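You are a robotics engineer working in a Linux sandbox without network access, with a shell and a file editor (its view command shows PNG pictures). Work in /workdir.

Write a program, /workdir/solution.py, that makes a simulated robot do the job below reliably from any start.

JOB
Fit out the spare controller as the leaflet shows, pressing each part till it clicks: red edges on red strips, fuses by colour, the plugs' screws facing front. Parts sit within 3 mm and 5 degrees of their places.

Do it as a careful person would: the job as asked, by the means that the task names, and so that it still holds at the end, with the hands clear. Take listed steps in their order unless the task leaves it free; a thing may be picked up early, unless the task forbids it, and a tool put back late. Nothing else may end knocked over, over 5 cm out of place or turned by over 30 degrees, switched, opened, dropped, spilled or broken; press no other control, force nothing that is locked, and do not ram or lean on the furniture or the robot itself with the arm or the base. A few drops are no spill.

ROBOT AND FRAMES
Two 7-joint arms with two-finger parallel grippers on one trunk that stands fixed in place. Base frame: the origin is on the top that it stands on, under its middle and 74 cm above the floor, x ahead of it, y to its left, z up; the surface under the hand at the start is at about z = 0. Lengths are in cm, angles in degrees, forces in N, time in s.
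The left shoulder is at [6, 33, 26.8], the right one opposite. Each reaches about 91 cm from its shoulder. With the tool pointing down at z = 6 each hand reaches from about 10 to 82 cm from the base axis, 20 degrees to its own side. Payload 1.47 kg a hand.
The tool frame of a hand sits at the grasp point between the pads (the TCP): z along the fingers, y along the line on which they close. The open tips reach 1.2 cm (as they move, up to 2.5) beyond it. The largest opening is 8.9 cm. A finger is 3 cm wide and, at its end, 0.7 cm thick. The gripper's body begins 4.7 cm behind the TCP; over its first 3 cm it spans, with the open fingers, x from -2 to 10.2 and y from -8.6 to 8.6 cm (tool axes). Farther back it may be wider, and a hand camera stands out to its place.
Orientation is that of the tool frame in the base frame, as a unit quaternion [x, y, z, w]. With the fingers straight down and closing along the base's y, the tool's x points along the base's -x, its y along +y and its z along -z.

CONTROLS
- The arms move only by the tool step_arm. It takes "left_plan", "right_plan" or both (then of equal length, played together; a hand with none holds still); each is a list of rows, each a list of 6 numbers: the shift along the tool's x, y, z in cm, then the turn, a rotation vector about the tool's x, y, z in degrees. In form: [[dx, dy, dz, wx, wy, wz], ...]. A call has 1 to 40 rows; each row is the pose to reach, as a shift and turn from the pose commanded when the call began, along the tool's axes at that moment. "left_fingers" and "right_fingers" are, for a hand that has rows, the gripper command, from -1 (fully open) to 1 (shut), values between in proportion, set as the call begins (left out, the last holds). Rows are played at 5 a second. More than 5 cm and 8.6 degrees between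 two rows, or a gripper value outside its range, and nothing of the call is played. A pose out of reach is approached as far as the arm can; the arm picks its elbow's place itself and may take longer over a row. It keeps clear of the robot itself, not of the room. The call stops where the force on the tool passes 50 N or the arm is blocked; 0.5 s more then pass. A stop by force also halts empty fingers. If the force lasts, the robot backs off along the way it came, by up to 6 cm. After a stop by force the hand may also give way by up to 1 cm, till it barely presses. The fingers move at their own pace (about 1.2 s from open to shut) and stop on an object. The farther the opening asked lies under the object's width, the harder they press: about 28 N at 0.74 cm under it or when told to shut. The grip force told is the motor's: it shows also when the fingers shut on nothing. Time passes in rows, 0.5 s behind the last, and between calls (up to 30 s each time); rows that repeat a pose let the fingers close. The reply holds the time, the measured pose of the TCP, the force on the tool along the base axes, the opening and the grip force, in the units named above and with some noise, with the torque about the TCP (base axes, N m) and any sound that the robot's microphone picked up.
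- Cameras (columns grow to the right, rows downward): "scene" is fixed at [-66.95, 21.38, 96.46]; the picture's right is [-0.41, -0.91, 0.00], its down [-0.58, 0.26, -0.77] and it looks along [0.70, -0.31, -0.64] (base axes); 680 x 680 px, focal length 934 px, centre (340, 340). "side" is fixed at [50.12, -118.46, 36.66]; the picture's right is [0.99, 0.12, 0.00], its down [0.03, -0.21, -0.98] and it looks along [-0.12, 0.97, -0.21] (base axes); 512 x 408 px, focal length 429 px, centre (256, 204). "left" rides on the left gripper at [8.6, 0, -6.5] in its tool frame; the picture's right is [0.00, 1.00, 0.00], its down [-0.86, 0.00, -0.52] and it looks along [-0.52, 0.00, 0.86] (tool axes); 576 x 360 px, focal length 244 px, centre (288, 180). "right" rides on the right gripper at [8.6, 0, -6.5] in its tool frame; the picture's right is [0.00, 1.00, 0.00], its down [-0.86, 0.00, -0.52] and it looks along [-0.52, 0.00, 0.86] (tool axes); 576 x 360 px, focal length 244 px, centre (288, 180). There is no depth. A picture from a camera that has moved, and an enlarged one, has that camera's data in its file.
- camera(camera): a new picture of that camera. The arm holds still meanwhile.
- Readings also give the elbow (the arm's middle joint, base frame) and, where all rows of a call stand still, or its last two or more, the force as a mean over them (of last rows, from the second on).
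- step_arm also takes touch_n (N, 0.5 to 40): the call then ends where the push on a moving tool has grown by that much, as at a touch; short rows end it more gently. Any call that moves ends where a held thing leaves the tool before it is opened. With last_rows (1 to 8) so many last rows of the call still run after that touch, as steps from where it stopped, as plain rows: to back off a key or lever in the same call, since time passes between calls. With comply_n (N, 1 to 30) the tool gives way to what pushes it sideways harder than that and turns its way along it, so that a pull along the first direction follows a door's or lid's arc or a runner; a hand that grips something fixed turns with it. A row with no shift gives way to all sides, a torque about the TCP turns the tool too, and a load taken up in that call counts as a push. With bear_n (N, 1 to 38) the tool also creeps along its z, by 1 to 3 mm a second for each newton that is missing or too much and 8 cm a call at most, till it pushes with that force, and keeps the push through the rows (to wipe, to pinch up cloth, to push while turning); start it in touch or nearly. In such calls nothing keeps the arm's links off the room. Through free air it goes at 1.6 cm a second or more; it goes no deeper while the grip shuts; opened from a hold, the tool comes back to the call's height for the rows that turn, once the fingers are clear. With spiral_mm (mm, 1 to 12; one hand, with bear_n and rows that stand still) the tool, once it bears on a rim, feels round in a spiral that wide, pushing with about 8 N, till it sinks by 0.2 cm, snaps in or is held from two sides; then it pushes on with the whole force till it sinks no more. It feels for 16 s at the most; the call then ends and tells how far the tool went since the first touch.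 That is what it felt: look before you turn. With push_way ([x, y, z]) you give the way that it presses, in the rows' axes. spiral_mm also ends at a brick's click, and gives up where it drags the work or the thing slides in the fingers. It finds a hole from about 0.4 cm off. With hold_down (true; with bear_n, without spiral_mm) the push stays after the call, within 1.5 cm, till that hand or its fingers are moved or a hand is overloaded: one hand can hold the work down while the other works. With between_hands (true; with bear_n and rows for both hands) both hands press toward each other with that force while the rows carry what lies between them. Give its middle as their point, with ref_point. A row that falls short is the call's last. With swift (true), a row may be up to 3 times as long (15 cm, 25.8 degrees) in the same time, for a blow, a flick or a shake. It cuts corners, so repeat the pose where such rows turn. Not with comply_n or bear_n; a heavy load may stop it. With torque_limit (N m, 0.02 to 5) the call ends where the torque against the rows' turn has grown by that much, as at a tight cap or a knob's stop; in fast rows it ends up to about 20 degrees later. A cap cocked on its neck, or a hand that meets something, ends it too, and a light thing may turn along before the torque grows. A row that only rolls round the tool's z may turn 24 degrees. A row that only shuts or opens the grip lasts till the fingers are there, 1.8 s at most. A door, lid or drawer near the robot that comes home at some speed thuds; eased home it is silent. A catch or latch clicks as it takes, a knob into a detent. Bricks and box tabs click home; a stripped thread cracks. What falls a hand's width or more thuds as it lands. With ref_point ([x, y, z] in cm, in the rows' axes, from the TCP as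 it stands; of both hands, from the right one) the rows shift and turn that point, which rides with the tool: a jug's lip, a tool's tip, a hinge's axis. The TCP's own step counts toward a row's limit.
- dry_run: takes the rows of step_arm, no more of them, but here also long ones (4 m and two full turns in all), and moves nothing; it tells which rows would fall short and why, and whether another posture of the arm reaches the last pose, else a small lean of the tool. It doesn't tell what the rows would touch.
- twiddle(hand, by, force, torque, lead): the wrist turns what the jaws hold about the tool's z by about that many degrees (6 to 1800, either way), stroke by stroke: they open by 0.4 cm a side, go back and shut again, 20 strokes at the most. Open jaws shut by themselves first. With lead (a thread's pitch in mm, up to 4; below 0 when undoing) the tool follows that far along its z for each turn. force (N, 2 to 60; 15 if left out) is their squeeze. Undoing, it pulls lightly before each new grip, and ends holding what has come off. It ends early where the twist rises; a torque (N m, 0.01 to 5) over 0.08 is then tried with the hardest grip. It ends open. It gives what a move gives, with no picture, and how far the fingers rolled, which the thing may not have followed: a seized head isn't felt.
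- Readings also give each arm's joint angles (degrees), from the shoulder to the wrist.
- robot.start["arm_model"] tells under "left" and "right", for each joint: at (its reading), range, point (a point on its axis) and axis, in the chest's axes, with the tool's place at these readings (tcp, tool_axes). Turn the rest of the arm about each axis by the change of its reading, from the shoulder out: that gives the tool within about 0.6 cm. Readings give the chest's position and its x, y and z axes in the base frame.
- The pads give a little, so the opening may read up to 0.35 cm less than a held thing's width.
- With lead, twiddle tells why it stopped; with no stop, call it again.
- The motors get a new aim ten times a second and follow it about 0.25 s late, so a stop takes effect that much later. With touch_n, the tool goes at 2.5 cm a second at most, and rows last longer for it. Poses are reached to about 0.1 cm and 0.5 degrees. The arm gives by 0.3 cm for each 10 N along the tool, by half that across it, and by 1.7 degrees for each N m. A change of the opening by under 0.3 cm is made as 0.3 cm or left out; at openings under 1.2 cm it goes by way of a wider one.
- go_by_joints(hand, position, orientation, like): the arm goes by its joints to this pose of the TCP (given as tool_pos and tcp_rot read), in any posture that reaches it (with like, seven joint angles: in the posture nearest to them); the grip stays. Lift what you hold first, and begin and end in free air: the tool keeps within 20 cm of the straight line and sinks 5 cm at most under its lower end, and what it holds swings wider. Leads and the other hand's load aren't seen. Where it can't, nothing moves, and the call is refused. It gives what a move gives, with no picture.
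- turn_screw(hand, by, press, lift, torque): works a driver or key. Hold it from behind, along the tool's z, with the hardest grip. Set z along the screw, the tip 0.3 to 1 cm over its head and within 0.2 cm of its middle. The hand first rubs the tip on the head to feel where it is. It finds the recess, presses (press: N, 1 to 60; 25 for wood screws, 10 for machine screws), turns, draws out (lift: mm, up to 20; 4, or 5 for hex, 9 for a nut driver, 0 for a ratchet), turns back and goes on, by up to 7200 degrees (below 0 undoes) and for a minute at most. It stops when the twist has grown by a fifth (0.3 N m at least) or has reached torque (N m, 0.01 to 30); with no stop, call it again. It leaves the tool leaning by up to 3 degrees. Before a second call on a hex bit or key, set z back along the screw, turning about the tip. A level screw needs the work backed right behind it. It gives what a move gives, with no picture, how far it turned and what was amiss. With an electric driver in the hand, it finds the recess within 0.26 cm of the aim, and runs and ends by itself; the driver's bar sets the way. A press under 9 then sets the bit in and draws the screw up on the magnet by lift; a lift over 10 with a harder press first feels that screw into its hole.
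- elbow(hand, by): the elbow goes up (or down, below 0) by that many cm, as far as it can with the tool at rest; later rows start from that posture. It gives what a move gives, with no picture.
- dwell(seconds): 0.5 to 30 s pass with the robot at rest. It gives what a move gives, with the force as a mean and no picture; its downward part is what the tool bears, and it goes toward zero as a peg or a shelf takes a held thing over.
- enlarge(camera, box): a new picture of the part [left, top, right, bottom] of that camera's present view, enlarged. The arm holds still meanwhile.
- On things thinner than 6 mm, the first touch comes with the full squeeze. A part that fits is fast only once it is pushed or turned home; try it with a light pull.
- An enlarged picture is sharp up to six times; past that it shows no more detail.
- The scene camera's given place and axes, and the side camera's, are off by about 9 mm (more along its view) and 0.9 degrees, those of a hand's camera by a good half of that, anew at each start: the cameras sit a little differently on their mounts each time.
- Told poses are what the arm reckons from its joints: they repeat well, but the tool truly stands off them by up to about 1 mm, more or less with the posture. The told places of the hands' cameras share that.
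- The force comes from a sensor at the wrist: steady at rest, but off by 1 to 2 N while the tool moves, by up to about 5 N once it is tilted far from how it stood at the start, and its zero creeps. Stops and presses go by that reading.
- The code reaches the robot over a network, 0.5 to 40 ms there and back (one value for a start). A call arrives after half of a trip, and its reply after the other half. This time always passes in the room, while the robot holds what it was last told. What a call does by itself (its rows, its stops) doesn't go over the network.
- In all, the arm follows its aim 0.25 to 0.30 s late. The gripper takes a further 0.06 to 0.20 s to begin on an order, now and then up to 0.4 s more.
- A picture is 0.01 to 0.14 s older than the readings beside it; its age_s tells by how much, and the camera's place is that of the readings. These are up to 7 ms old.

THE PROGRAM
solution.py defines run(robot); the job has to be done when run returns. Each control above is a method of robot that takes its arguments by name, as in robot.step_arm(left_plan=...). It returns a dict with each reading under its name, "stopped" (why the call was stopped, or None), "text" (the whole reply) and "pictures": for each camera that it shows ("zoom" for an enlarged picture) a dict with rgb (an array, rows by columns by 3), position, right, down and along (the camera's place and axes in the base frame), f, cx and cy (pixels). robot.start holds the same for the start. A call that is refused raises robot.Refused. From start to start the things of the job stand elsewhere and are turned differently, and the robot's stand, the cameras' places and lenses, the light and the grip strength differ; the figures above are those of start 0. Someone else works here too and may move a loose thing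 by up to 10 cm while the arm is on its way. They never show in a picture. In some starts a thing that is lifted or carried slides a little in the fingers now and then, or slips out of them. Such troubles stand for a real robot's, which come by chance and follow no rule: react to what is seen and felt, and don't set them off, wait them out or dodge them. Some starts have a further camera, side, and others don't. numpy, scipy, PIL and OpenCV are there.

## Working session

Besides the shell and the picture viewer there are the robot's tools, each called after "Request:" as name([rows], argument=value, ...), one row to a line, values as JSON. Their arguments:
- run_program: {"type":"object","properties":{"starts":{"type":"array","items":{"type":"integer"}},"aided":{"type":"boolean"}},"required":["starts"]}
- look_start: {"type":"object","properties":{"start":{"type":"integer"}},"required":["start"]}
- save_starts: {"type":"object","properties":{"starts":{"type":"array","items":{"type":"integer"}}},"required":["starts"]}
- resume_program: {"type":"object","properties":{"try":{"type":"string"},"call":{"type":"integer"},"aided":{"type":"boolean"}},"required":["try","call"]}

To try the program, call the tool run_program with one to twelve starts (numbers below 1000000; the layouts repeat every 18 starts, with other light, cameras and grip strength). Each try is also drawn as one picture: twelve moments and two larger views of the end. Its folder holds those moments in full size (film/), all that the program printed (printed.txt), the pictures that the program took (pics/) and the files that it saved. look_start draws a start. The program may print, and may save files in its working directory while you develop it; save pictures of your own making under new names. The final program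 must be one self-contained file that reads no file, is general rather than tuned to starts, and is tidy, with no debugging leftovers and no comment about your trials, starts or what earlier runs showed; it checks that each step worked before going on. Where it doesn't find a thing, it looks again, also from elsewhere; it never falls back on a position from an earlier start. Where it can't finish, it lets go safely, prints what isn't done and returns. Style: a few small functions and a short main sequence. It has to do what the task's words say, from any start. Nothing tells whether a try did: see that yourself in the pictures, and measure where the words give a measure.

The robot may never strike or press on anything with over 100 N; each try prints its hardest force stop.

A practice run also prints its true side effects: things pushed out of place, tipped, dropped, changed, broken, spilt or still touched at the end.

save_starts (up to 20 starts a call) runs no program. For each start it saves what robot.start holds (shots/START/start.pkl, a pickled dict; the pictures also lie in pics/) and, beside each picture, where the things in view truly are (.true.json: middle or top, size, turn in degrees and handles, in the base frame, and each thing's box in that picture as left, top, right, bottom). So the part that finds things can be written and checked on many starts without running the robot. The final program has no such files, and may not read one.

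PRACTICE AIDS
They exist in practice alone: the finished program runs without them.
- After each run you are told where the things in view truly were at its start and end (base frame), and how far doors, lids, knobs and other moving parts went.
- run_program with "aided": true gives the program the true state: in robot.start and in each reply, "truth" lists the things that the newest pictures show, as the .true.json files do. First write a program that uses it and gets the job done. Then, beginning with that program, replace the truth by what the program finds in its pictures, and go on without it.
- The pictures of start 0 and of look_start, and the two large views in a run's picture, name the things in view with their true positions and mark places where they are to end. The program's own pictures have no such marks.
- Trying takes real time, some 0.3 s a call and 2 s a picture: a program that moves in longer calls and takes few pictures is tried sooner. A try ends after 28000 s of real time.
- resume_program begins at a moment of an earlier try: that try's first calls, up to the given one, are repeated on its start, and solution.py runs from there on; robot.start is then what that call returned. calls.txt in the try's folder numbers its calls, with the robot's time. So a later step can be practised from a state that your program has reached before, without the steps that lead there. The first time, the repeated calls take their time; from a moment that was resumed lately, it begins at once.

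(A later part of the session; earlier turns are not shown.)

```bash
cd /workdir; cat src/d_vision.py src/e_cell.py
```

```text
# ---------------------------------------------------------------- fitting models to pictures

def tone(rgb):
    """Brightness and two hues, on a log scale so that shade changes little but the first."""
    r, g, b = np.moveaxis(np.log(np.asarray(rgb, np.float32) + 12), -1, 0)
    return np.stack([(r + g + b) / 6, (r - b) * .7, g - (r + b) / 2], -1)


def colour_table():
    """How unlike (0 to 1) every RGB value is to each colour, allowing for shade and glare."""
    tones = tone(np.stack(np.meshgrid(*[np.arange(2, 256, 4)] * 3, indexing="ij"), -1))
    table = np.ones((len(PALETTE), 64, 64, 64), np.float32)
    for unlike, (name, rgb) in zip(table, PALETTE.items()):
        shades = (.55, .75, 1, 1.25) if name == "white" else (.3, .42, .55, .75, 1, 1.25)
        for shade, glare in itertools.product(shades, (0, 15) if name == "table" else (0, 15, 35, 65, 110)):
            miss = np.square((tones - tone(np.multiply(rgb, shade) + glare)) / np.float32([.2, .22, .17])).sum(-1)
            np.minimum(unlike, miss + glare / 250, out=unlike)
    return table


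UNLIKE = colour_table()
LEAST_UNLIKE = UNLIKE.min(0)


class View:
    """A picture from a hand's camera, balanced so that the bench has its usual hue."""

    def __init__(self, picture, arm):
        self.arm, self.tool = arm, arm.pose
        self.rgb, self.f = picture["rgb"], picture["f"]
        self.centre = np.array([picture["cx"], picture["cy"]]) - .5
        self.size = np.array(self.rgb.shape[1::-1])
        smooth = cv2.GaussianBlur(self.rgb.astype(np.float32), (0, 0), .7)
        if arm.balance is None:
            bench = (abs(tone(smooth) - tone(PALETTE["table"])) < [.5, .22, .13]).all(-1)
            arm.balance = PALETTE["table"] / np.median(smooth[bench], 0) if bench.any() else np.ones(3)
        self.tone = tone(smooth * arm.balance)
        self.levels = np.minimum(smooth * arm.balance / 4, 63).astype(np.uint8)
        self.told = shift(*picture["position"])
        self.told[:3, :3] = Rotation.from_matrix(np.transpose([picture[k] for k in ("right", "down", "along")])).as_matrix()

    @property
    def pose(self):
        return self.told @ self.arm.mount

    def pixels(self, points):
        """Where points given in the camera's frame show."""
        return points[..., :2] / np.maximum(points[..., 2:], .1) * self.f + self.centre

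    def project(self, points):
        return self.pixels(carry(inv(self.pose), np.asarray(points, float)))

    def rays(self, pixels):
        return np.c_[(pixels - self.centre) / self.f, np.ones(len(pixels))]

    def ground(self, pixels, height=0):
        """The points at a height that pixels show."""
        rays, origin = self.rays(pixels) @ self.pose[:3, :3].T, self.pose[:3, 3]
        return origin + rays * (height - origin[2]) / np.minimum(rays[:, 2:], -.05)

    def unlike(self, colour):
        return UNLIKE[COLOURS.index(colour)][tuple(np.moveaxis(self.levels, -1, 0))]

    def bench(self):
        """Where the bare bench shows."""
        off = self.tone - tone(PALETTE["table"])
        wooden = (off[..., 0] > -.42) & (off[..., 0] < .25) & (off[..., 1] > -.14) & (off[..., 1] < .2) & (abs(off[..., 2]) < .1)
        return ndimage.binary_opening(wooden, np.ones((3, 3)), border_value=1)

    def mask(self, colour):
        """Where a colour shows."""
        mask = self.unlike(colour) < np.minimum(.8, LEAST_UNLIKE[tuple(np.moveaxis(self.levels, -1, 0))] + .08)
        if colour not in ("black", "white"):
            mask &= norm(self.tone[..., 1:], axis=-1) > .55 * norm(tone(PALETTE[colour])[1:])
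        return mask & ~self.bench

    def lookup(self, mask, points):
        """What a mask of the picture holds where points show; False for those out of view."""
        pixels = self.project(points).reshape(len(points), -1, 2).astype(np.float32)
        return cv2.remap(np.uint8(mask), pixels, None, cv2.INTER_NEAREST).reshape(np.shape(points)[:-1]) > 0

    def likeness(self, pixels):
        """For each colour, how much more (up to 1) pixels look like it than like the bench."""
        levels = cv2.remap(self.levels, pixels.astype(np.float32), None, cv2.INTER_NEAREST)
        unlike = UNLIKE[:, levels[..., 0], levels[..., 1], levels[..., 2]]
        return (unlike[0] - unlike) * ((pixels >= 0) & (pixels < self.size - 1)).all(-1)


def cast(scene, rays):
    """Depth, colour and normal of what rays meet in a scene of (model, pose in the camera's frame)."""
    depth, colour, normal = np.full(len(rays), 1e3), np.zeros(len(rays), int), np.zeros((len(rays), 3))
    every = np.arange(len(rays))
    for model, pose in scene:
        origin, slopes = inv(pose)[:3, 3], (1 / (rays @ pose[:3, :3] + 1e-9)).astype(np.float32).T[:, :, None]
        low, high = ((side - origin).astype(np.float32).T[:, None] * slopes for side in (model.low, model.high))
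        entries = np.minimum(low, high)
        entry = entries.max(0)
        entry[(entry > np.maximum(low, high).min(0)) | (entry < 0)] = 2e3
        first = entry.argmin(1)
        hit = entry[every, first] < depth
        depth[hit], colour[hit] = entry[every, first][hit], model.colour[first[hit]]
        normal[hit] = pose[:3, :3].T[entries[:, every, first].argmax(0)[hit]]
    return depth, colour, normal


def shaded(view, colour, normal):
    """The tone expected of faces with these colours and normals."""
    light = np.where(colour > 0, .55 + .45 * abs(normal @ view.told[2, :3]), .8)
    return tone(np.array(list(PALETTE.values()), float)[colour] * light[:, None])


def outline(view, model, pose, others, spacing):
    """Visible points on a model's edges, with their pixels, the edges' normals and the expected contrast."""
    step = spacing * norm(carry(pose, model.middle)) / view.f
    points, axes = [], []
    for low, size in zip(model.low, model.high - model.low):
        for axis, (a, b) in itertools.product(range(3), itertools.product((0, 1), repeat=2)):
            count = int(size[axis] / step + .6)
            along = np.outer((np.arange(count) + .5) / max(count, 1), np.eye(3)[axis])
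            points.append(low + (np.roll([0, a, b], axis) + along) * size)
            axes += [axis] * count
    points = np.vstack(points)
    seen = carry(pose, points)
    pixels = view.pixels(seen)
    across = (view.pixels(seen + .01 * pose[:3, :3].T[axes]) - pixels)[:, ::-1] * [1, -1]
    inside = (seen[:, 2] > 1) & (pixels > 4).all(1) & (pixels < view.size - 5).all(1)
    points, seen, pixels, across = points[inside], seen[inside], pixels[inside], across[inside]
    across /= norm(across, axis=1)[:, None] + 1e-9
    one, two = (cast([(model, pose), *others], view.rays(pixels + side * .25 * across)) for side in BOTH)
    differ = one[1] != two[1]
    visible = abs(np.minimum(one[0], two[0]) - seen[:, 2]) < .04 + seen[:, 2] / view.f
    visible &= differ | (abs((one[2] * two[2]).sum(1)) < .9)
    contrast = (shaded(view, *two[1:]) - shaded(view, *one[1:])) * differ[:, None]
    return points[visible], pixels[visible], across[visible], contrast[visible]


def snap(view, pixels, across, contrast, radius):
    """The picture's edges next to the expected ones, and how distinct they are. A wide search looks at coarse edges only."""
    scale = max(1, radius / 6)
    tones = cv2.GaussianBlur(view.tone, (0, 0), .7 * scale) if scale > 1 else view.tone
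    steps = np.arange(-radius - scale, radius + 1.1 * scale, scale / 2)
    lines = pixels[:, None] + steps[:, None] * across[:, None]
    profile = sum(cv2.remap(tones, np.float32(lines + side * across[:, None, ::-1] * [1, -1]), None, cv2.INTER_LINEAR,
                            borderMode=cv2.BORDER_REPLICATE) for side in (-1.5, 0, 1.5)) / 3
    slope, steps, strength = profile[:, 2:] - profile[:, :-2], steps[2:-2], norm(contrast, axis=1)[:, None]
    slope = np.where(strength > .15, (slope * contrast[:, None]).sum(2) / (strength + 1e-9), norm(slope, axis=2) * (scale == 1))
    peaks = slope[:, 1:-1] * (slope[:, 1:-1] >= slope[:, 2:]) * (slope[:, 1:-1] > slope[:, :-2])
    best, every = (peaks * np.exp(-(steps / radius) ** 2)).argmax(1), np.arange(len(pixels))
    a, b, c = (slope[every, best + k] for k in range(3))
    offset = steps[best] + scale / 4 * np.clip((a - c) / (a - 2 * b + c - 1e-9), -1, 1)
    return pixels + offset[:, None] * across, np.clip(b / .08 / scale ** .5, 0, 1) * (peaks[every, best] > .015)


def fit(sights, spread, radii=(12, 6, 3, 3), spacing=7):
    """Finds the values for which models best meet the edges in pictures.

    sights(values) lists (view, model, its pose in the camera's frame, other such models and poses).
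    The values are expected near zero, within `spread`. Also returns each sight's share of edges met.
    """
    values, prior = np.zeros(len(spread)), np.diag(1 / np.square(spread))
    for radius in radii:
        edges = []
        for view, model, pose, others in sights(values):
            points, pixels, across, contrast = outline(view, model, pose, others, spacing)
            found, weight = snap(view, pixels, across, contrast, radius) if len(points) else (pixels, np.zeros(0))
            edges.append((points, across, found, weight))

        def misses(at):
            return np.concatenate([((view.pixels(carry(pose, points)) - found) * across).sum(1)
                                   for (view, _, pose, _), (points, across, found, _) in zip(sights(at), edges)])

        miss, weight = misses(values), np.concatenate([edge[3] for edge in edges])
        slopes = np.transpose([(misses(values + 1e-4 * unit) - miss) / 1e-4 for unit in np.eye(len(values))])
        change = np.zeros(len(values))
        for _ in range(8):
            trust = weight / (1 + ((miss + slopes @ change) / (radius / 4)) ** 2) / (2 * radius)
            change = -np.linalg.solve(slopes.T @ (slopes * trust[:, None]) + prior, slopes.T @ (trust * miss) + prior @ values)
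        values = values + change
    met = np.split(weight * (abs(miss + slopes @ change) < 1.3), np.cumsum([len(edge[0]) for edge in edges])[:-1])
    return values, np.array([share.sum() / (len(share) + 5) for share in met])


def lattice(view, model, point, count, fineness):
    """A square of pixels round a point, `fineness` of them across the model, and the area (cm2) of each."""
    step = norm(model.size) / fineness
    offsets = np.stack(np.meshgrid(row(count, 1), row(count, 1)), -1)
    return view.project(point) + offsets * step * view.f / max(carry(inv(view.pose), point)[2], 1), step ** 2


def resemblance(view, model, pose, others=()):
    """The area that has the colours of a model in this pose, less the area that is bare bench; and the whole area."""
    pixels, area = lattice(view, model, carry(pose, model.middle), 72, 64)
    rays, eye = view.rays(pixels.reshape(-1, 2)), inv(view.pose)
    depth, colour, _ = cast([(model, eye @ pose)], rays)
    shown = depth < cast([(other, eye @ place) for other, place in others], rays)[0]
    return view.likeness(pixels).reshape(len(COLOURS), -1)[colour[shown], shown].sum() * area, shown.sum() * area


def guesses(view, model, rests, spot, count=3):
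    """The likeliest poses of a model that lies near a spot, in one of its ways to rest and turned any way."""
    found, eye = [], inv(view.pose)
    for rest in rests:
        middle = carry(shift(*spot[:2], 0) @ rest, model.middle)
        wide, narrow = (lattice(view, model, middle, size, 28)[0] for size in (55, 31))
        windows = np.lib.stride_tricks.sliding_window_view(view.likeness(wide), (25, 25), (1, 2))
        for angle in range(0, 360, 12):
            pose = shift(*spot[:2], 0) @ turn("z", angle) @ rest
            colour = cast([(model, eye @ pose)], view.rays(narrow.reshape(-1, 2)))[1].reshape(31, 31)
            score = windows[(colour[colour > 0], *np.nonzero(colour))].sum(0)
            down, right = np.unravel_index(score.argmax(), score.shape)
            found.append((score.max(), shift(*view.ground(wide[None, down + 15, right + 15], middle[2])[0] - middle) @ pose))
    best = []
    for _, pose in sorted(found, key=lambda guess: -guess[0]):
        if len(best) < count and all(norm(untwist(inv(pose) @ other)[3:]) > 30 for other in best):
            best.append(pose)
    return best


def settle(views, model, pose, spread, others=(), radii=(14, 7, 3, 3)):
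    """Fits a model's pose to pictures, within `spread` along and about the base's axes. Also returns the share of edges met."""
    pivot = shift(*carry(pose, model.middle))

    def moved(values):
        return pivot @ twist(values) @ inv(pivot) @ pose

    def sights(values):
        return [(view, model, inv(view.pose) @ moved(values), [(other, inv(view.pose) @ place) for other, place in others])
                for view in views]

    values, shares = fit(sights, spread, radii)
    return moved(values), shares.mean()
# ---------------------------------------------------------------- the bench

class Cell:
    """The robot and what it knows of the bench."""

    def __init__(self, robot):
        self.robot, self.start, self.state = robot, robot.start, dict(robot.start)
        self.arms = [Arm(self, side) for side in ("left", "right")]
        self.parts = part_list()
        self.board = None                   # the controller's pose
        self.tall = [(MAST, np.eye(4))]     # tall things, as (model, pose)
        self.views = []                     # pictures of the whole bench
        self.sightings = []                 # patches that may be parts
        self.clicks = 0                     # how many clicks were heard
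        self.setbacks = 0                   # failed attempts at the present part; they make the plans vary
        self.random = np.random.default_rng(0)

    def call(self, name, **arguments):
        reply = getattr(self.robot, name)(**arguments)
        self.state.update(reply)
        self.clicks += any(line.startswith("heard") and ("snap" in line or "click" in line) for line in reply["text"].splitlines())
        dev.trace(name, arguments, reply)  # dev
        return reply

    def assembly(self):
        """The controller and the parts fitted so far, as (model, pose)."""
        return [(CONTROLLER, self.board)] + [(part.model, self.board @ part.seats[0]) for part in self.parts if part.fitted]

    def obstacles(self):
        """What a travelling arm keeps clear of."""
        fitted = [(model.hull, pose) for model, pose in self.assembly()[-2:]] if self.board is not None else []
        return [(LITTER, np.eye(4)), *self.tall, *fitted]

    def forget(self, place, reach=2):
        self.sightings = [sighting for sighting in self.sightings if norm((sighting.place - place)[:2]) > reach]
```

```bash
cd /workdir; cat src/f_survey.py src/g_finding.py
```

```text
# ---------------------------------------------------------------- looking the bench over

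LOOKOUTS = [("right", 28, -30), ("left", 26, 14), ("right", 48, -26), ("left", 30, -6), ("right", 28, -48), ("left", 24, 30)]
Sighting = collections.namedtuple("Sighting", "colour place area")


def bare(views, points):
    """Which of the points on the bench lie bare in any of the pictures."""
    return np.any([view.lookup(ndimage.binary_opening(view.bench, np.ones((9, 9))), points) for view in views], 0)


class Relief:
    """The wall and the leaflets that lean toward it, charted in the controller's frame from where they hide the bench."""

    CORNER, CELLS = np.array([-110, -40, 0]), (220, 110, 45)

    def __init__(self, cell):
        ground = carry(cell.board, np.moveaxis(np.indices((*self.CELLS[:2], 1))[..., 0], 0, -1) + self.CORNER)
        regions = ndimage.label(bare(cell.views, ground))[0]
        bench = regions == 1 + np.bincount(regions.ravel())[1:].argmax()
        wall = np.flatnonzero(bench.sum(0) > 8).max()
        off_bases = np.all([norm(ground - arm.base, axis=-1) > 14 for arm in cell.arms], 0)
        hidden = ndimage.binary_opening(~bench & off_bases, np.ones((8, 8)))
        hidden[:, :wall - 28] = False
        height = hidden * ndimage.maximum_filter1d(np.minimum(hidden.cumsum(1) * LEAFLET_SLOPE, LEAFLET_HEIGHT), 11, 0)
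        height[:, wall + 1:] = np.inf
        self.bare, self.height = bench, height  # dev
        self.field = ndimage.distance_transform_edt(np.arange(self.CELLS[2]) >= height[..., None]) - .5

    def distance(self, points):
        return ndimage.map_coordinates(self.field, (points - self.CORNER).reshape(-1, 3).T, order=1, mode="nearest").reshape(points.shape[:-1])


def patches(view, colour):
    """The patches of a colour that have bare bench round them."""
    _, _, stats, middles = cv2.connectedComponentsWithStats(cv2.morphologyEx(np.uint8(view.mask(colour)), cv2.MORPH_CLOSE, np.ones((5, 5))))
    circle = np.array([turn("z", angle)[:3, 0] for angle in range(0, 360, 15)])
    for (*corner, width, height, count), place in zip(stats[1:], view.ground(middles[1:], 1)):
        scale = carry(inv(view.pose), place)[2] / view.f
        whole = min(corner) > 0 and (np.add(corner, (width, height)) < view.size).all()
        ring = place + circle * (2.5 + scale * max(width, height) / 2)
        if whole and .25 < count * scale ** 2 < 120 and view.lookup(view.bench, ring).mean() > .3:
            yield Sighting(colour, place, count * scale ** 2)


def note(cell, view):
    """Brings the sightings up to date with a picture."""
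    spread = np.array(list(itertools.product(row(5, .5), row(5, .5), [0])))
    cell.sightings = [old for old in cell.sightings if not view.lookup(view.bench, old.place + spread).all()]
    for colour in sorted({part.colour for part in cell.parts if not part.fitted}):
        cell.sightings += [new for new in patches(view, colour)
                           if min(model.distance(carry(inv(pose), new.place)) for model, pose in cell.tall + cell.assembly()[:1]) > .3]


def look_out(cell, side, x, y):
    """Pictures from high above a spot: the whole view, and its quarters enlarged. No pictures if the hand can't get there."""
    arm = cell.arms[side == "right"]
    try:
        if cell.board is not None:
            arm.other.park()
        arm.aim((x, y, 0), 50, (90, 80, 70))
    except Trouble as trouble:
        dev.P('lookout', side, x, y, trouble)  # dev
        return []
    views = [arm.picture()] + [arm.enlarged(middle, .55) for middle in itertools.product((0, 1), repeat=2)]
    [dev.keep(view, 'survey') for view in views]  # dev
    cell.views += views
    return views


def spot_controller(view):
    """The controller's pose, if the picture shows it."""
    cool = (view.tone[..., 1] < -.15) | (view.tone[..., 2] > .25)
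    _, _, stats, middles = cv2.connectedComponentsWithStats(cv2.morphologyEx(np.uint8(cool), cv2.MORPH_CLOSE, np.ones((9, 9))))
    fits = [settle([view], CONTROLLER, guess, [1, 1, .1, .3, .3, 8], radii=(8, 5, 3, 3))
            for blob in 1 + np.argsort(-stats[1:, cv2.CC_STAT_AREA])[:2]
            for guess in guesses(view, CONTROLLER, [np.eye(4)], view.ground(middles[[blob]], PCB_TOP)[0], 2)]
    pose, share = max(fits, key=lambda result: result[1], default=(None, 0))
    return pose if share > .45 else None


def calibrate(cell):
    """Finds how the hands' cameras are mounted, and the controller's exact pose, from pictures all round it."""
    seen = []
    for arm in cell.arms:
        arm.other.park()
        outward = heading(cell.board[:3, 3] - arm.chain.point[0])
        for elevations, bearings in (((50, 60), (-100, -80, -60)), ((80, 70), (-130, -110, -90, -70)), ((55, 65), (0, 20, -20)),
                                     ((80, 70), (130, 110, 90, 70)), ((50, 60), (100, 80, 60))):
            try:
                arm.aim(cell.board[:3, 3], 22, elevations, outward + np.array(bearings))
            except Trouble as trouble:
                dev.P('calib', arm.side, trouble)  # dev
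                continue
            view = arm.picture(cell.board[:3, 3], 20)
            dev.keep(view, 'calib')  # dev
            pose, share = settle([view], CONTROLLER, cell.board, [1, 1, 1, 2, 2, 2], radii=(36, 24, 14, 8, 4, 3))
            dev.P('calib', arm.side, untwist(pose), share, cell.state['time'])  # dev
            if share > .45:
                seen.append((cell.arms.index(arm), view.told, inv(view.pose) @ pose))
    if min(sum(hand == k for hand, _, _ in seen) for k in (0, 1)) < 2:
        raise Trouble("the controller can't be seen well enough")

    def misses(values):
        *mounts, board = values.reshape(3, 6)
        errors = [untwist(inv(cell.board @ twist(board)) @ told @ twist(mounts[hand]) @ pose) for hand, told, pose in seen]
        return np.r_[np.ravel(errors / np.repeat([.05, .12], 3)), values / ([.5, .5, 1.5, .6, .6, .6] * 2 + [9, 9, .04, .06, .06, 9])]

    *mounts, board = least_squares(misses, np.zeros(18), loss="soft_l1", f_scale=2).x.reshape(3, 6)
    dev.P('resid', misses(np.r_[np.ravel(mounts), board])[:-18].reshape(-1, 6) * np.repeat([.05, .12], 3), mounts)  # dev
    cell.board = cell.board @ twist(board)
    dev.P('board', untwist(cell.board))  # dev
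    for arm, mount in zip(cell.arms, mounts):
        arm.mount = twist(mount)


def survey(cell):
    """Finds the controller and the tall things, calibrates the cameras and notes where parts may lie."""
    for arm in cell.arms:
        arm.rise(max(0, LEAFLET_HEIGHT + 13 - arm.pose[2, 3]))
    cell.tall[1:] = [(Model(box("white", 135, 0, 200, 300, 0, LEAFLET_HEIGHT)), np.eye(4))]
    lookouts, board = list(LOOKOUTS), None
    while board is None or len(lookouts) > 4:
        if not lookouts:
            raise Trouble("the controller is nowhere in view")
        for view in look_out(cell, *lookouts.pop(0))[:1]:
            board = spot_controller(view) if board is None else board
    cell.board = board
    cell.tall[1] = Relief(cell), cell.board
    calibrate(cell)
    for lookout in lookouts:
        look_out(cell, *lookout)
    cell.tall[1] = Relief(cell), cell.board
    for view in cell.views:
        note(cell, view)
# ---------------------------------------------------------------- finding a part

FAR_LOOKOUTS = [("right", 55, -45), ("left", 50, 15), ("right", 12, -12), ("left", 12, 12), ("right", 15, -62), ("left", 20, 55)]


def recognise(view, part, spot):
    """The part's likeliest pose near a spot, as (how much speaks for it, quality from 0 to 1, pose)."""
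    results = []
    for guess in guesses(view, part.model, part.rests, spot):
        pose, share = settle([view], part.model, guess, [.3, .3, .1, 2, 2, 8], view.arm.cell.assembly()[:1])
        alike, area = resemblance(view, part.model, pose)
        dev.P('  guess', part.name, untwist(pose).round(1), 'share %.2f alike %.2f of %.2f' % (share, alike, area))  # dev
        results.append((share ** 2 * alike, share * np.clip(alike / (area + .1) / .3, 0, 1), pose))
    return max(results, key=lambda result: result[0])


def look_at(cell, spot):
    """Brings one hand's camera over a spot, and returns that arm."""
    for arm in sorted(cell.arms, key=lambda arm: abs(norm(spot - arm.base) - 40)):
        try:
            arm.other.park()
            arm.fingers(FULL_OPENING)
            arm.aim(spot, 24, (85, 75, 62, 50))
            return arm
        except Trouble as trouble:
            dev.P('look_at', trouble)  # dev
            continue
    return None


def inspect(cell, part, spot):
    """The part's pose and a picture of its surroundings, if it lies at the spot. Otherwise None."""
    cell.forget(spot)
    arm = look_at(cell, spot)
    if arm is None:
        return None
    wide = arm.picture(spot, 20 + part.model.size[0])
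    dev.keep(wide, 'wide', part=part.name, spot=spot)  # dev
    note(cell, wide)
    near = [patch for patch in patches(wide, part.colour) if norm(patch.place - spot) < 2.5]
    if not near:
        return None
    spot = max(near, key=lambda patch: patch.area).place
    view = arm.picture(spot, 1.5 + 1.5 * norm(part.model.size))
    dev.keep(view, 'part', part=part.name, spot=spot)  # dev
    rivals = {other.area: other for other in reversed(cell.parts) if other.colour == part.colour and not other.fitted}
    (_, quality, pose), best = max(((recognise(view, rival, spot), rival) for rival in rivals.values()), key=lambda pair: pair[0][0])
    dev.P('inspect', arm.side, spot.round(1), best.name, 'quality %.2f' % quality, 't=%.0f' % cell.state['time'])  # dev
    return (pose, wide) if best is part and quality > .45 else None


def locate(cell, part):
    """Inspects the sightings of the part's colour, the likeliest first; looks the bench over again when they run out."""
    lookouts, passed = LOOKOUTS + FAR_LOOKOUTS, []
    for _ in range(40):
        ranked = sorted(((abs(np.log(area / part.area)) + norm(place - cell.board[:3, 3]) / 60, *place)
                         for colour, place, area in cell.sightings
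                         if colour == part.colour and all(norm(place - spot) > 2 for spot in passed)))
        if ranked and ranked[0][0] < (2.2 if len(lookouts) > len(FAR_LOOKOUTS) else 3):
            passed.append(np.array(ranked[0][1:]))
            found = inspect(cell, part, passed[-1])
            if found:
                return found
        elif lookouts:
            for view in look_out(cell, *lookouts.pop(0)):
                note(cell, view)
    raise Trouble(f"the {part.name} is nowhere to be found")


def clutter(view, part, pose):
    """A test whether any of some points may lie in a thing other than the part."""
    own = np.zeros(view.bench.shape, np.uint8)
    cv2.fillConvexPoly(own, cv2.convexHull(view.project(carry(pose, part.model.corners)).astype(np.int32)), 1)
    own = cv2.dilate(own, np.ones((9, 9))) > 0
    shade = view.unlike("table") < np.minimum(.9, view.unlike("black") - .3)
    things = ~view.bench & ~own & ~shade
    if carry(pose, part.model.corners)[:, 2].min() > .3:
        things &= ~view.mask("white")       # it stands in a holder, which is lower than the fingers go
    things = ndimage.binary_opening(things, np.ones((3, 3)))
    return lambda points: view.lookup(things, points[points[:, 2] < 2.6]).any() if points[:, 2].min() < 2.6 else False
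```

```bash
cd /workdir; cat src/h_handling.py src/i_fitting.py
```

```text
# ---------------------------------------------------------------- picking, passing and fitting

STILL = [[0] * 6]


def tilt(tool):
    return np.degrees(np.arccos(np.clip(-tool[2, 2], -1, 1)))


def track(holder, views, at_controller=False):
    """Measures where the held part sits in the fingers: as the first picture shows it, or against the controller."""
    cell, model, pose = holder.cell, holder.part.model, holder.pose @ holder.held
    pivot = holder.pose.copy()
    pivot[:3, 3] = carry(pose, model.middle)
    hands = [(finger_model(arm.opening), arm.pose) for arm in cell.arms]

    def about(values):
        return pivot @ twist(values) @ inv(pivot)

    def sights(values):
        slide, *errors = values.reshape(-1, 6)
        listed = []
        for view, error in zip(views, errors):
            eye = inv(view.pose) @ about(error)
            part, fingers = (model, eye @ about(slide) @ pose), [(m, eye @ about(slide * [0, 1, 0, 0, 0, 0]) @ p) for m, p in hands]
            board, *fitted = [(m, eye @ p) for m, p in cell.assembly()]
            listed.append((view, *part, fingers + [board, *fitted] * at_controller))
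            listed += [(view, *board, [part, *fingers, *fitted])] * at_controller
        return listed

    looseness = [[.12] * 3 + [.15] * 3 if at_controller or k else [.01] * 6 for k in range(len(views))]
    values, shares = fit(sights, np.r_[[.3, .15, .15, 1.5, 4, 1.5], np.ravel(looseness)], (30, 18, 10, 5, 3, 3))
    dev.P('track', values.reshape(-1, 6).round(2).tolist(), shares)  # dev
    dev.overlay(sights(values), outline, 'track')  # dev
    if shares[0] < .3:
        raise Trouble(f"the {holder.part.name} isn't where it should be in the fingers")
    holder.held = inv(holder.pose) @ about(values[:6]) @ pose


def fitting_ways(arm, part, held):
    """The ways for a hand to stand over the part's seat, as (cost, the tool's pose once the part is in, posture)."""
    goals = [arm.cell.board @ seat @ inv(held) for seat in part.seats]
    ways = arm.options([shift(0, 0, 5.2) @ goal for goal in goals], margin=.8, other=False, opening=3)
    return [(cost, goals[k], q) for cost, k, q in ways[:6] if arm.can_advance(q, goals[k], 4)]


def hands_gap(giver, giver_width, taker, taker_width):
    """The room between the fingers of two hands in these poses; 0 if the grippers' bodies come close."""
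    one, two = [(PALM, finger_model(round(width + 1.2, 1), .6)) for width in (giver_width, taker_width)]
    gaps = [[a.distance(carry(inv(giver) @ taker, b.skin(1.5 if b is PALM else .4))).min() for a in one] for b in two]
    return gaps[1][1] * (min(gaps[0] + gaps[1][:1]) > .8)


def taking_grips(giver, part, held, width):
    """The grips by which the other hand can take a part over and fit it, as (cost, grip)."""
    grips = [grip for grip in part.top if hands_gap(inv(held), width, grip.tool @ shift(0, 0, -.25), grip.width) > .35]
    ways = [(grip, fitting_ways(giver.other, part, inv(grip.tool))) for grip in grips]
    return sorted(((grip.cost + way[0][0], grip) for grip, way in ways if way), key=lambda pair: pair[0])


def finger_room(cell, tool, width, spare, cluttered):
    """Whether the fingers, `spare` wider than the part, have room on the bench."""
    points = carry(tool, np.vstack([finger_model(round(width + spare, 2), spare / 2 - .2).skin(.35), PALM.skin(1.5)]))
    low = points[points[:, 2] < 7]
    near = min(model.distance(carry(inv(pose), low)).min() for model, pose in cell.assembly())
    return low[:, 2].min() > -.12 and near > .12 and not cluttered(low)


def loose_grips(part, pose):
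    """Grips that only serve to shift a part: across any level axis and leaning, for where an upright hand has no room."""
    middle, grips = carry(pose, part.model.middle), []
    usual = [inv(pose)[:3, :3] @ (pose @ grip.tool)[:3, 1] for grip in part.top + part.low if tilt(pose @ grip.tool) < 33]
    for axis, flip, lean, cant in itertools.product(range(3), (90, -90), (0, 20, -20, 40, -40), (0, 15, -15)):
        width = part.model.size[axis]
        if abs(pose[2, axis]) < .3 and width < FULL_OPENING - 2:
            tool = shift(*middle) @ turn("z", heading(pose[:3, axis]) + flip) @ turn("x", cant) @ turn("y", lean) @ DOWN
            tool = tool @ shift(np.sign(lean) * .9, 0, -tip_length(width))
            floor = max(.05, middle[2] - .7) - carry(tool, finger_model(round(width + .7, 2)).corners)[:, 2].min()
            unusual = all(abs(across[axis]) < .9 for across in usual)
            grips.append(Grip(inv(pose) @ shift(0, 0, floor) @ tool, width, abs(lean) / 25 + abs(cant) / 8 + unusual * 2))
    return grips


def picking_ways(arm, part, pose, cluttered, grips):
    """The ways to pick a part up by one of the grips, as (cost, arm, grip, spare opening, posture)."""
    ways = []
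    for grip in grips:
        tool, loose = pose @ grip.tool, grip not in part.top + part.low
        spare = next((s for s in (1.4, .7) if (loose or tilt(tool) < 33) and finger_room(arm.cell, tool, grip.width, s, cluttered)), None)
        if spare is None:
            continue
        postures = [(cost, q) for cost, _, q in arm.options([shift(0, 0, LIFT) @ tool], margin=.8, other=False, opening=grip.width + spare)
                    if arm.can_advance(q, tool, grip.width + spare)]
        if not postures:
            continue
        onward = [[0]] if loose else fitting_ways(arm, part, inv(grip.tool)) if grip in part.top else taking_grips(arm, part, inv(grip.tool), grip.width)
        if onward:
            ways.append((grip.cost + postures[0][0] + onward[0][0] + (1.4 - spare) * 2, arm, grip, spare, postures[0][1]))
    return ways


def grasp(arm, part, pose, grip):
    """From above the grip, checks that the part is still there, goes down, shuts the fingers on it and lifts it."""
    arm.move(shift(0, 0, 4.5) @ pose @ grip.tool)
    view = arm.picture(carry(pose, part.model.middle), 1.5 + 1.5 * norm(part.model.size))
    dev.keep(view, 'hover', part=part.name, pose=pose)  # dev
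    others = [(finger_model(arm.opening), arm.pose), arm.cell.assembly()[0]]
    seen, share = settle([view], part.model, pose, [.2, .2, .03, 1, 1, 3], others, (20, 10, 5, 3, 3))
    dev.P('hover', arm.side, untwist(inv(pose) @ seen).round(2), 'share %.2f' % share, 'tilt %.0f' % tilt(arm.pose))  # dev
    if share < .4:
        raise Trouble(f"the {part.name} is no longer where it was")
    tool = seen @ grip.tool
    arm.move(shift(0, 0, 2.5) @ tool)
    if carry(tool, finger_model(grip.width).corners)[:, 2].min() < .12:
        arm.move(shift(0, 0, -.35) @ tool, pace=.25, touch_n=2)
        dev.P('table at', carry(arm.pose, finger_model(arm.opening).corners)[:, 2].min())  # dev
        arm.move(shift(0, 0, .07) @ arm.target)
    else:
        arm.move(tool, pace=.5, touch_n=4)
    if norm((tool - arm.pose)[:3, 3]) > .35:
        raise Trouble(f"the fingers met something beside the {part.name}")
    arm.fingers(0)
    dev.P('grasp', arm.opening, grip.width, arm.read('finger_force'), arm.read('wrist_force'))  # dev
    if abs(arm.opening - grip.width + .1) > (.3 if grip in part.top + part.low else .35 * grip.width):
        arm.fingers(grip.width + .7)
        raise Trouble(f"the fingers missed the {part.name}")
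    arm.part, arm.held = part, inv(arm.pose) @ seen
    arm.cell.forget(carry(seen, part.model.middle))
    arm.rise()


def free_places(arm, radius):
    """Places on the bench, handy for both arms, that lay bare that far round."""
    cell = arm.cell
    grid = np.moveaxis(np.mgrid[0:70, -60:60, 0:1][:, :, :, 0], 0, -1).astype(float)
    room = ndimage.distance_transform_edt(bare(cell.views, grid))[::3, ::3].ravel()
    places = grid[::3, ::3].reshape(-1, 3)
    for sighting in cell.sightings:
        room = np.minimum(room, norm(places - sighting.place, axis=1) - 1)
    room = np.minimum(room, np.min([model.distance(carry(inv(pose), places + [0, 0, 10])) - 5 for model, pose in cell.tall], 0))
    awkward = sum(abs(norm(places - hand.base, axis=1) - 42) ** 2 / 200 for hand in cell.arms) + np.maximum(0, radius + 3 - room)
    return [places[k] for k in np.argsort(awkward) if room[k] > radius][:12]


def put_down(arm):
    """Sets the held part down on a free place."""
    cell, part = arm.cell, arm.part
    tool = min((rest @ inv(arm.held) for rest in part.rests), key=tilt)
    radius = norm(part.model.size[:2]) / 2 + 2.5
    for place in free_places(arm, radius):
        goals = [shift(*place) @ turn("z", angle) @ tool for angle in range(0, 360, 30)]
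        ways = arm.options([shift(0, 0, LIFT) @ goal for goal in goals], other=False)
        goal = next((goals[k] for _, k, q in ways[:6] if arm.can_advance(q, goals[k], arm.opening + 1.5) and arm.go(q)), None)
        if goal is None:
            continue
        view = arm.picture()
        disc = place + np.array([p for p in itertools.product(row(9, radius / 4), row(9, radius / 4), [0]) if norm(p) <= radius])
        hand = [(m, inv(view.pose) @ p) for m, p in ((finger_model(arm.opening), arm.pose), (part.model.hull, arm.pose @ arm.held))]
        shown = cast(hand, view.rays(view.project(disc)))[0] > 100
        dev.P('put down', place, (~view.lookup(view.bench, disc) & shown).sum(), shown.sum())  # dev
        if (~view.lookup(view.bench, disc) & shown).sum() > 4:
            continue
        arm.move(shift(0, 0, 2) @ goal)
        arm.move(shift(0, 0, -.7) @ goal, pace=.3, touch_n=2.5)
        arm.part = None
        arm.fingers(arm.opening + 1.2)
        arm.rise()
        cell.sightings.append(Sighting(part.colour, place + [0, 0, 1], part.area))
        return
    raise Trouble(f"there is no place to put the {part.name} down")


def pick(cell, part):
    """Picks the part up so that it can be fitted; if it lies badly for that, moves it to a better place first."""
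    for _ in range(4):
        pose, wide = locate(cell, part)
        cluttered = clutter(wide, part, pose)
        ways = ([way for arm in cell.arms for way in picking_ways(arm, part, pose, cluttered, part.top + part.low)]
                or [way for arm in cell.arms for way in picking_ways(arm, part, pose, cluttered, loose_grips(part, pose))])
        dev.P('ways', [(round(c, 1), a.side[0], 'top' if g in part.top else 'low' if g in part.low else 'loose', s) for c, a, g, s, q in sorted(ways, key=lambda w: w[0])][:6])  # dev
        for _, arm, grip, spare, posture in sorted(ways, key=lambda way: way[0])[:6]:
            arm.fingers(grip.width + spare)
            if arm.go(posture):
                break
        else:
            raise Trouble(f"no hand can get at the {part.name}")
        grasp(arm, part, pose, grip)
        if grip in part.top + part.low:
            return arm if grip in part.top else hand_over(arm)
        put_down(arm)
    raise Trouble(f"the {part.name} doesn't come to lie well")


def meetings(giver, grip):
    """Postures in which the hands can pass the held part, as (cost, giver's posture, taker's posture), the best first."""
    cell, taker, rng = giver.cell, giver.other, np.random.default_rng(0)
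    poses = np.tile(np.eye(4), (6000, 1, 1))
    poses[:, :3, :3] = Rotation.from_quat(rng.normal(size=(6000, 4))).as_matrix()
    poses[:, :3, 3] = rng.uniform((18, -22, 10), (42, 22, 16), (6000, 3))
    costs = np.maximum(0, 16 - norm(poses[:, :2, 3] - cell.board[:2, 3], axis=1)) / 8 + poses[:, 2, 3] / 10
    tools = poses @ inv(giver.held), poses @ grip.tool @ shift(0, 0, -3.5)
    for arm, tool in zip((giver, taker), tools):
        easy = tool[:, :3, 3] - arm.base - [0, 0, 45]
        costs += 3 * (1 - (tool[:, :3, 2] * easy).sum(1) / norm(easy, axis=1))
    found = []
    for chosen in np.argsort(costs)[:160].reshape(4, -1):
        for cost, k, q in giver.options(tools[0][chosen], costs[chosen], 2, other=False):
            if len(found) < 4 and all(chosen[k] != way[3] for way in found):
                found += [(cost + extra, q, p, chosen[k]) for extra, _, p in taker.options([tools[1][chosen[k]]], other=q, opening=grip.width + 1.2)[:1]
                          if taker.can_advance(p, poses[chosen[k]] @ grip.tool, 4)]
        if found:
            break
    return sorted(found, key=lambda way: way[0])


def hand_over(giver):
    """Passes the held part to the other hand, which takes it by its top; returns that arm."""
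    taker, part, width = giver.other, giver.part, giver.opening
    for _, grip in taking_grips(giver, part, giver.held, width):
        taker.fingers(grip.width + 1.2)
        if any(giver.go(q) and taker.travel(p) for _, q, p, _ in meetings(giver, grip)):
            break
    else:
        raise Trouble(f"the hands find no way to pass the {part.name}")
    middle = carry(giver.pose @ giver.held, part.model.middle)
    track(giver, [arm.picture(middle, 2.5 + norm(part.model.size)) for arm in (taker, giver)])
    shallower = [grip.tool @ shift(0, 0, -back) for back in (0, .1, .2, .3, .4)]
    tool = next((tool for tool in shallower if hands_gap(inv(giver.held), width, tool, grip.width) > .18), None)
    if tool is None:
        raise Trouble(f"too little of the {part.name} stands out of the fingers")
    pose = giver.pose @ giver.held
    taker.move(pose @ tool @ shift(0, 0, -1.6))
    taker.move(pose @ tool, pace=.4, touch_n=3)
    if norm((pose @ tool - taker.pose)[:3, 3]) > .25:
        raise Trouble("the hands met")
    held = inv(taker.pose) @ pose
    taker.fingers(0)
    dev.P('take', taker.opening, grip.width, taker.read('wrist_force'), giver.read('wrist_force'), untwist(inv(grip.tool) @ tool))  # dev
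    if abs(taker.opening - grip.width + .1) > .3:
        raise Trouble(f"the other hand missed the {part.name}")
    taker.part, taker.held, giver.part = part, held, None
    giver.fingers(width + 1.2)
    giver.move(giver.target @ shift(0, 0, -6), pace=1.5)
    return taker
# ---------------------------------------------------------------- fitting a part

def watch(arm, spot):
    """Brings the other hand's camera to where it sees the seat from the side. Returns the arms that see it."""
    sides = heading(arm.pose[:3, 0]) + np.array([0, 30, -30, 55, -55, 125, -125, 150, -150])
    try:
        arm.other.fingers(FULL_OPENING)
        arm.other.aim(spot, 28, (35, 42), sides, rolls=(0, 90, 180, 270))
    except Trouble:
        return [arm]
    return [arm, arm.other]


def bear(arm, force, **options):
    """Pushes straight down, and returns the tool's height."""
    arm.step(STILL * 7, bear_n=force, push_way=(-arm.pose[2, :3]).tolist(), **options)
    dev.P('  bear', force, options, untwist(inv(arm.cell.board) @ arm.pose @ (arm.held if arm.part else np.eye(4)))[:3].round(2), arm.read('wrist_force'), 't=%.0f' % arm.cell.state['time'])  # dev
    return arm.pose[2, 3]


def enter(arm, seat):
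    """Lines the held part up over its seat and works it in. Raises Trouble if it stays on the rim."""
    part, clicks = arm.part, arm.cell.clicks
    hover = shift(0, 0, part.depth + .45) @ seat
    spot, width = carry(hover, part.model.middle * [1, 1, 0]), 3 + norm(part.model.size)
    track(arm, [arm.picture(carry(arm.pose @ arm.held, part.model.middle), width)])
    arm.move(shift(0, 0, 1) @ hover @ inv(arm.held))
    eyes = watch(arm, spot)
    for spiral in (2, 3, 4):
        for _ in range(2):
            arm.move(hover @ inv(arm.held))
            track(arm, [eye.picture(spot, width) for eye in eyes], at_controller=True)
        dev.checkpoint(arm.cell, part, 'hover')  # dev
        arm.move(shift(0, 0, -.2) @ hover @ inv(arm.held))
        arm.move(seat @ inv(arm.held), pace=.12, touch_n=3)
        rim = (shift(0, 0, part.depth) @ seat @ inv(arm.held))[2, 3]
        dev.P('touch', untwist(inv(seat) @ arm.pose @ arm.held).round(2), 'rim', part.depth, 'seat', untwist(inv(arm.cell.board) @ seat)[:3])  # dev
        if bear(arm, 13) < rim - .17 or arm.cell.clicks > clicks or bear(arm, 13, spiral_mm=spiral) < rim - .17 or arm.cell.clicks > clicks:
            return
        arm.rise(1)
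    raise Trouble(f"the {part.name} doesn't go into its socket")


def press_home(arm, part, seat, clicks):
    """Presses on the part's top with the shut fingers until it clicks."""
    top = carry(seat, np.array([0, 0, part.model.high[:, 2].max()]))
    tool = shift(*top) @ turn("z", heading(arm.pose[:3, 1]) - 90) @ DOWN @ shift(0, 0, -tip_length(0))
    arm.move(shift(0, 0, part.depth + 1) @ tool)
    arm.fingers(0)
    arm.move(tool, pace=.2, touch_n=3)
    for force in (20, 30, 38, 38):
        if arm.cell.clicks == clicks:
            bear(arm, force)


def fit_part(arm):
    """Takes the held part to its seat and presses it till it clicks."""
    cell, part = arm.cell, arm.part
    goal = next((goal for _, goal, posture in fitting_ways(arm, part, arm.held) if arm.go(posture)), None)
    if goal is None:
        raise Trouble(f"the hand finds no way to the seat of the {part.name}")
    seat, clicks = goal @ arm.held, cell.clicks
    enter(arm, seat)
    for force in (18, 23):
        if cell.clicks == clicks:
            bear(arm, force)
    bear(arm, 2)
    arm.part = None
    arm.fingers(arm.opening + 1)
    if cell.clicks == clicks:
        arm.rise(2.5)
        press_home(arm, part, seat, clicks)
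    arm.rise(4)
    arm.fingers(max(arm.opening, 5))
    view = arm.picture(carry(seat, part.model.middle), 3 + norm(part.model.size))
    dev.keep(view, 'fitted', part=part.name)  # dev
    pose, share = settle([view], part.model, seat, [.2, .2, .3, 3, 3, 3], cell.assembly() + [(finger_model(arm.opening), arm.pose)])
    dev.P('FITTED', part.name, cell.clicks - clicks, untwist(inv(seat) @ pose).round(2), 'share %.2f' % share, 't=%.0f' % cell.state['time'])  # dev
    arm.rise(3)
    if cell.clicks == clicks:
        raise Trouble(f"the {part.name} didn't click")
    part.fitted = True


# ---------------------------------------------------------------- the job

def clear_hands(cell):
    """Gets the hands out of a step that failed, and sets down what they hold."""
    for arm in sorted(cell.arms, key=lambda arm: arm.part is not None):
        if not arm.part:
            arm.fingers(min(arm.opening + 1, FULL_OPENING))
        if arm.pose[2, 3] < LIFT + 3 and tilt(arm.pose) < 50:
            arm.rise()
        elif not arm.part and arm.other.part and norm((arm.pose - arm.other.pose)[:3, 3]) < 12:
            arm.move(arm.target @ shift(0, 0, -5))
        if arm.part:
            put_down(arm)


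def install(cell, part):
    """Finds, picks and fits one part; starts over after a mishap."""
    for cell.setbacks in range(6):
        try:
            if cell.setbacks:
                clear_hands(cell)
            fit_part(pick(cell, part))
            return
        except Trouble as trouble:
            print(f"{part.name}: {trouble}")
            dev.P('TROUBLE', part.name, trouble, 't=%.0f' % cell.state['time'])  # dev
    raise Trouble(f"the {part.name} could not be fitted")


def run(robot):
    cell = Cell(robot)
    try:
        survey(cell)
        for part in cell.parts:
            dev.checkpoint(cell, part)  # dev
            install(cell, part)
    except Trouble as trouble:
        print(f"Stopped: {trouble}. Not fitted:", ", ".join(part.name for part in cell.parts if not part.fitted))
    finally:  # dev
        dev.save(board=cell.board)  # dev
    try:
        clear_hands(cell)
        for arm in cell.arms:
            arm.park()
    except Trouble as trouble:
        print(f"While leaving: {trouble}")
```

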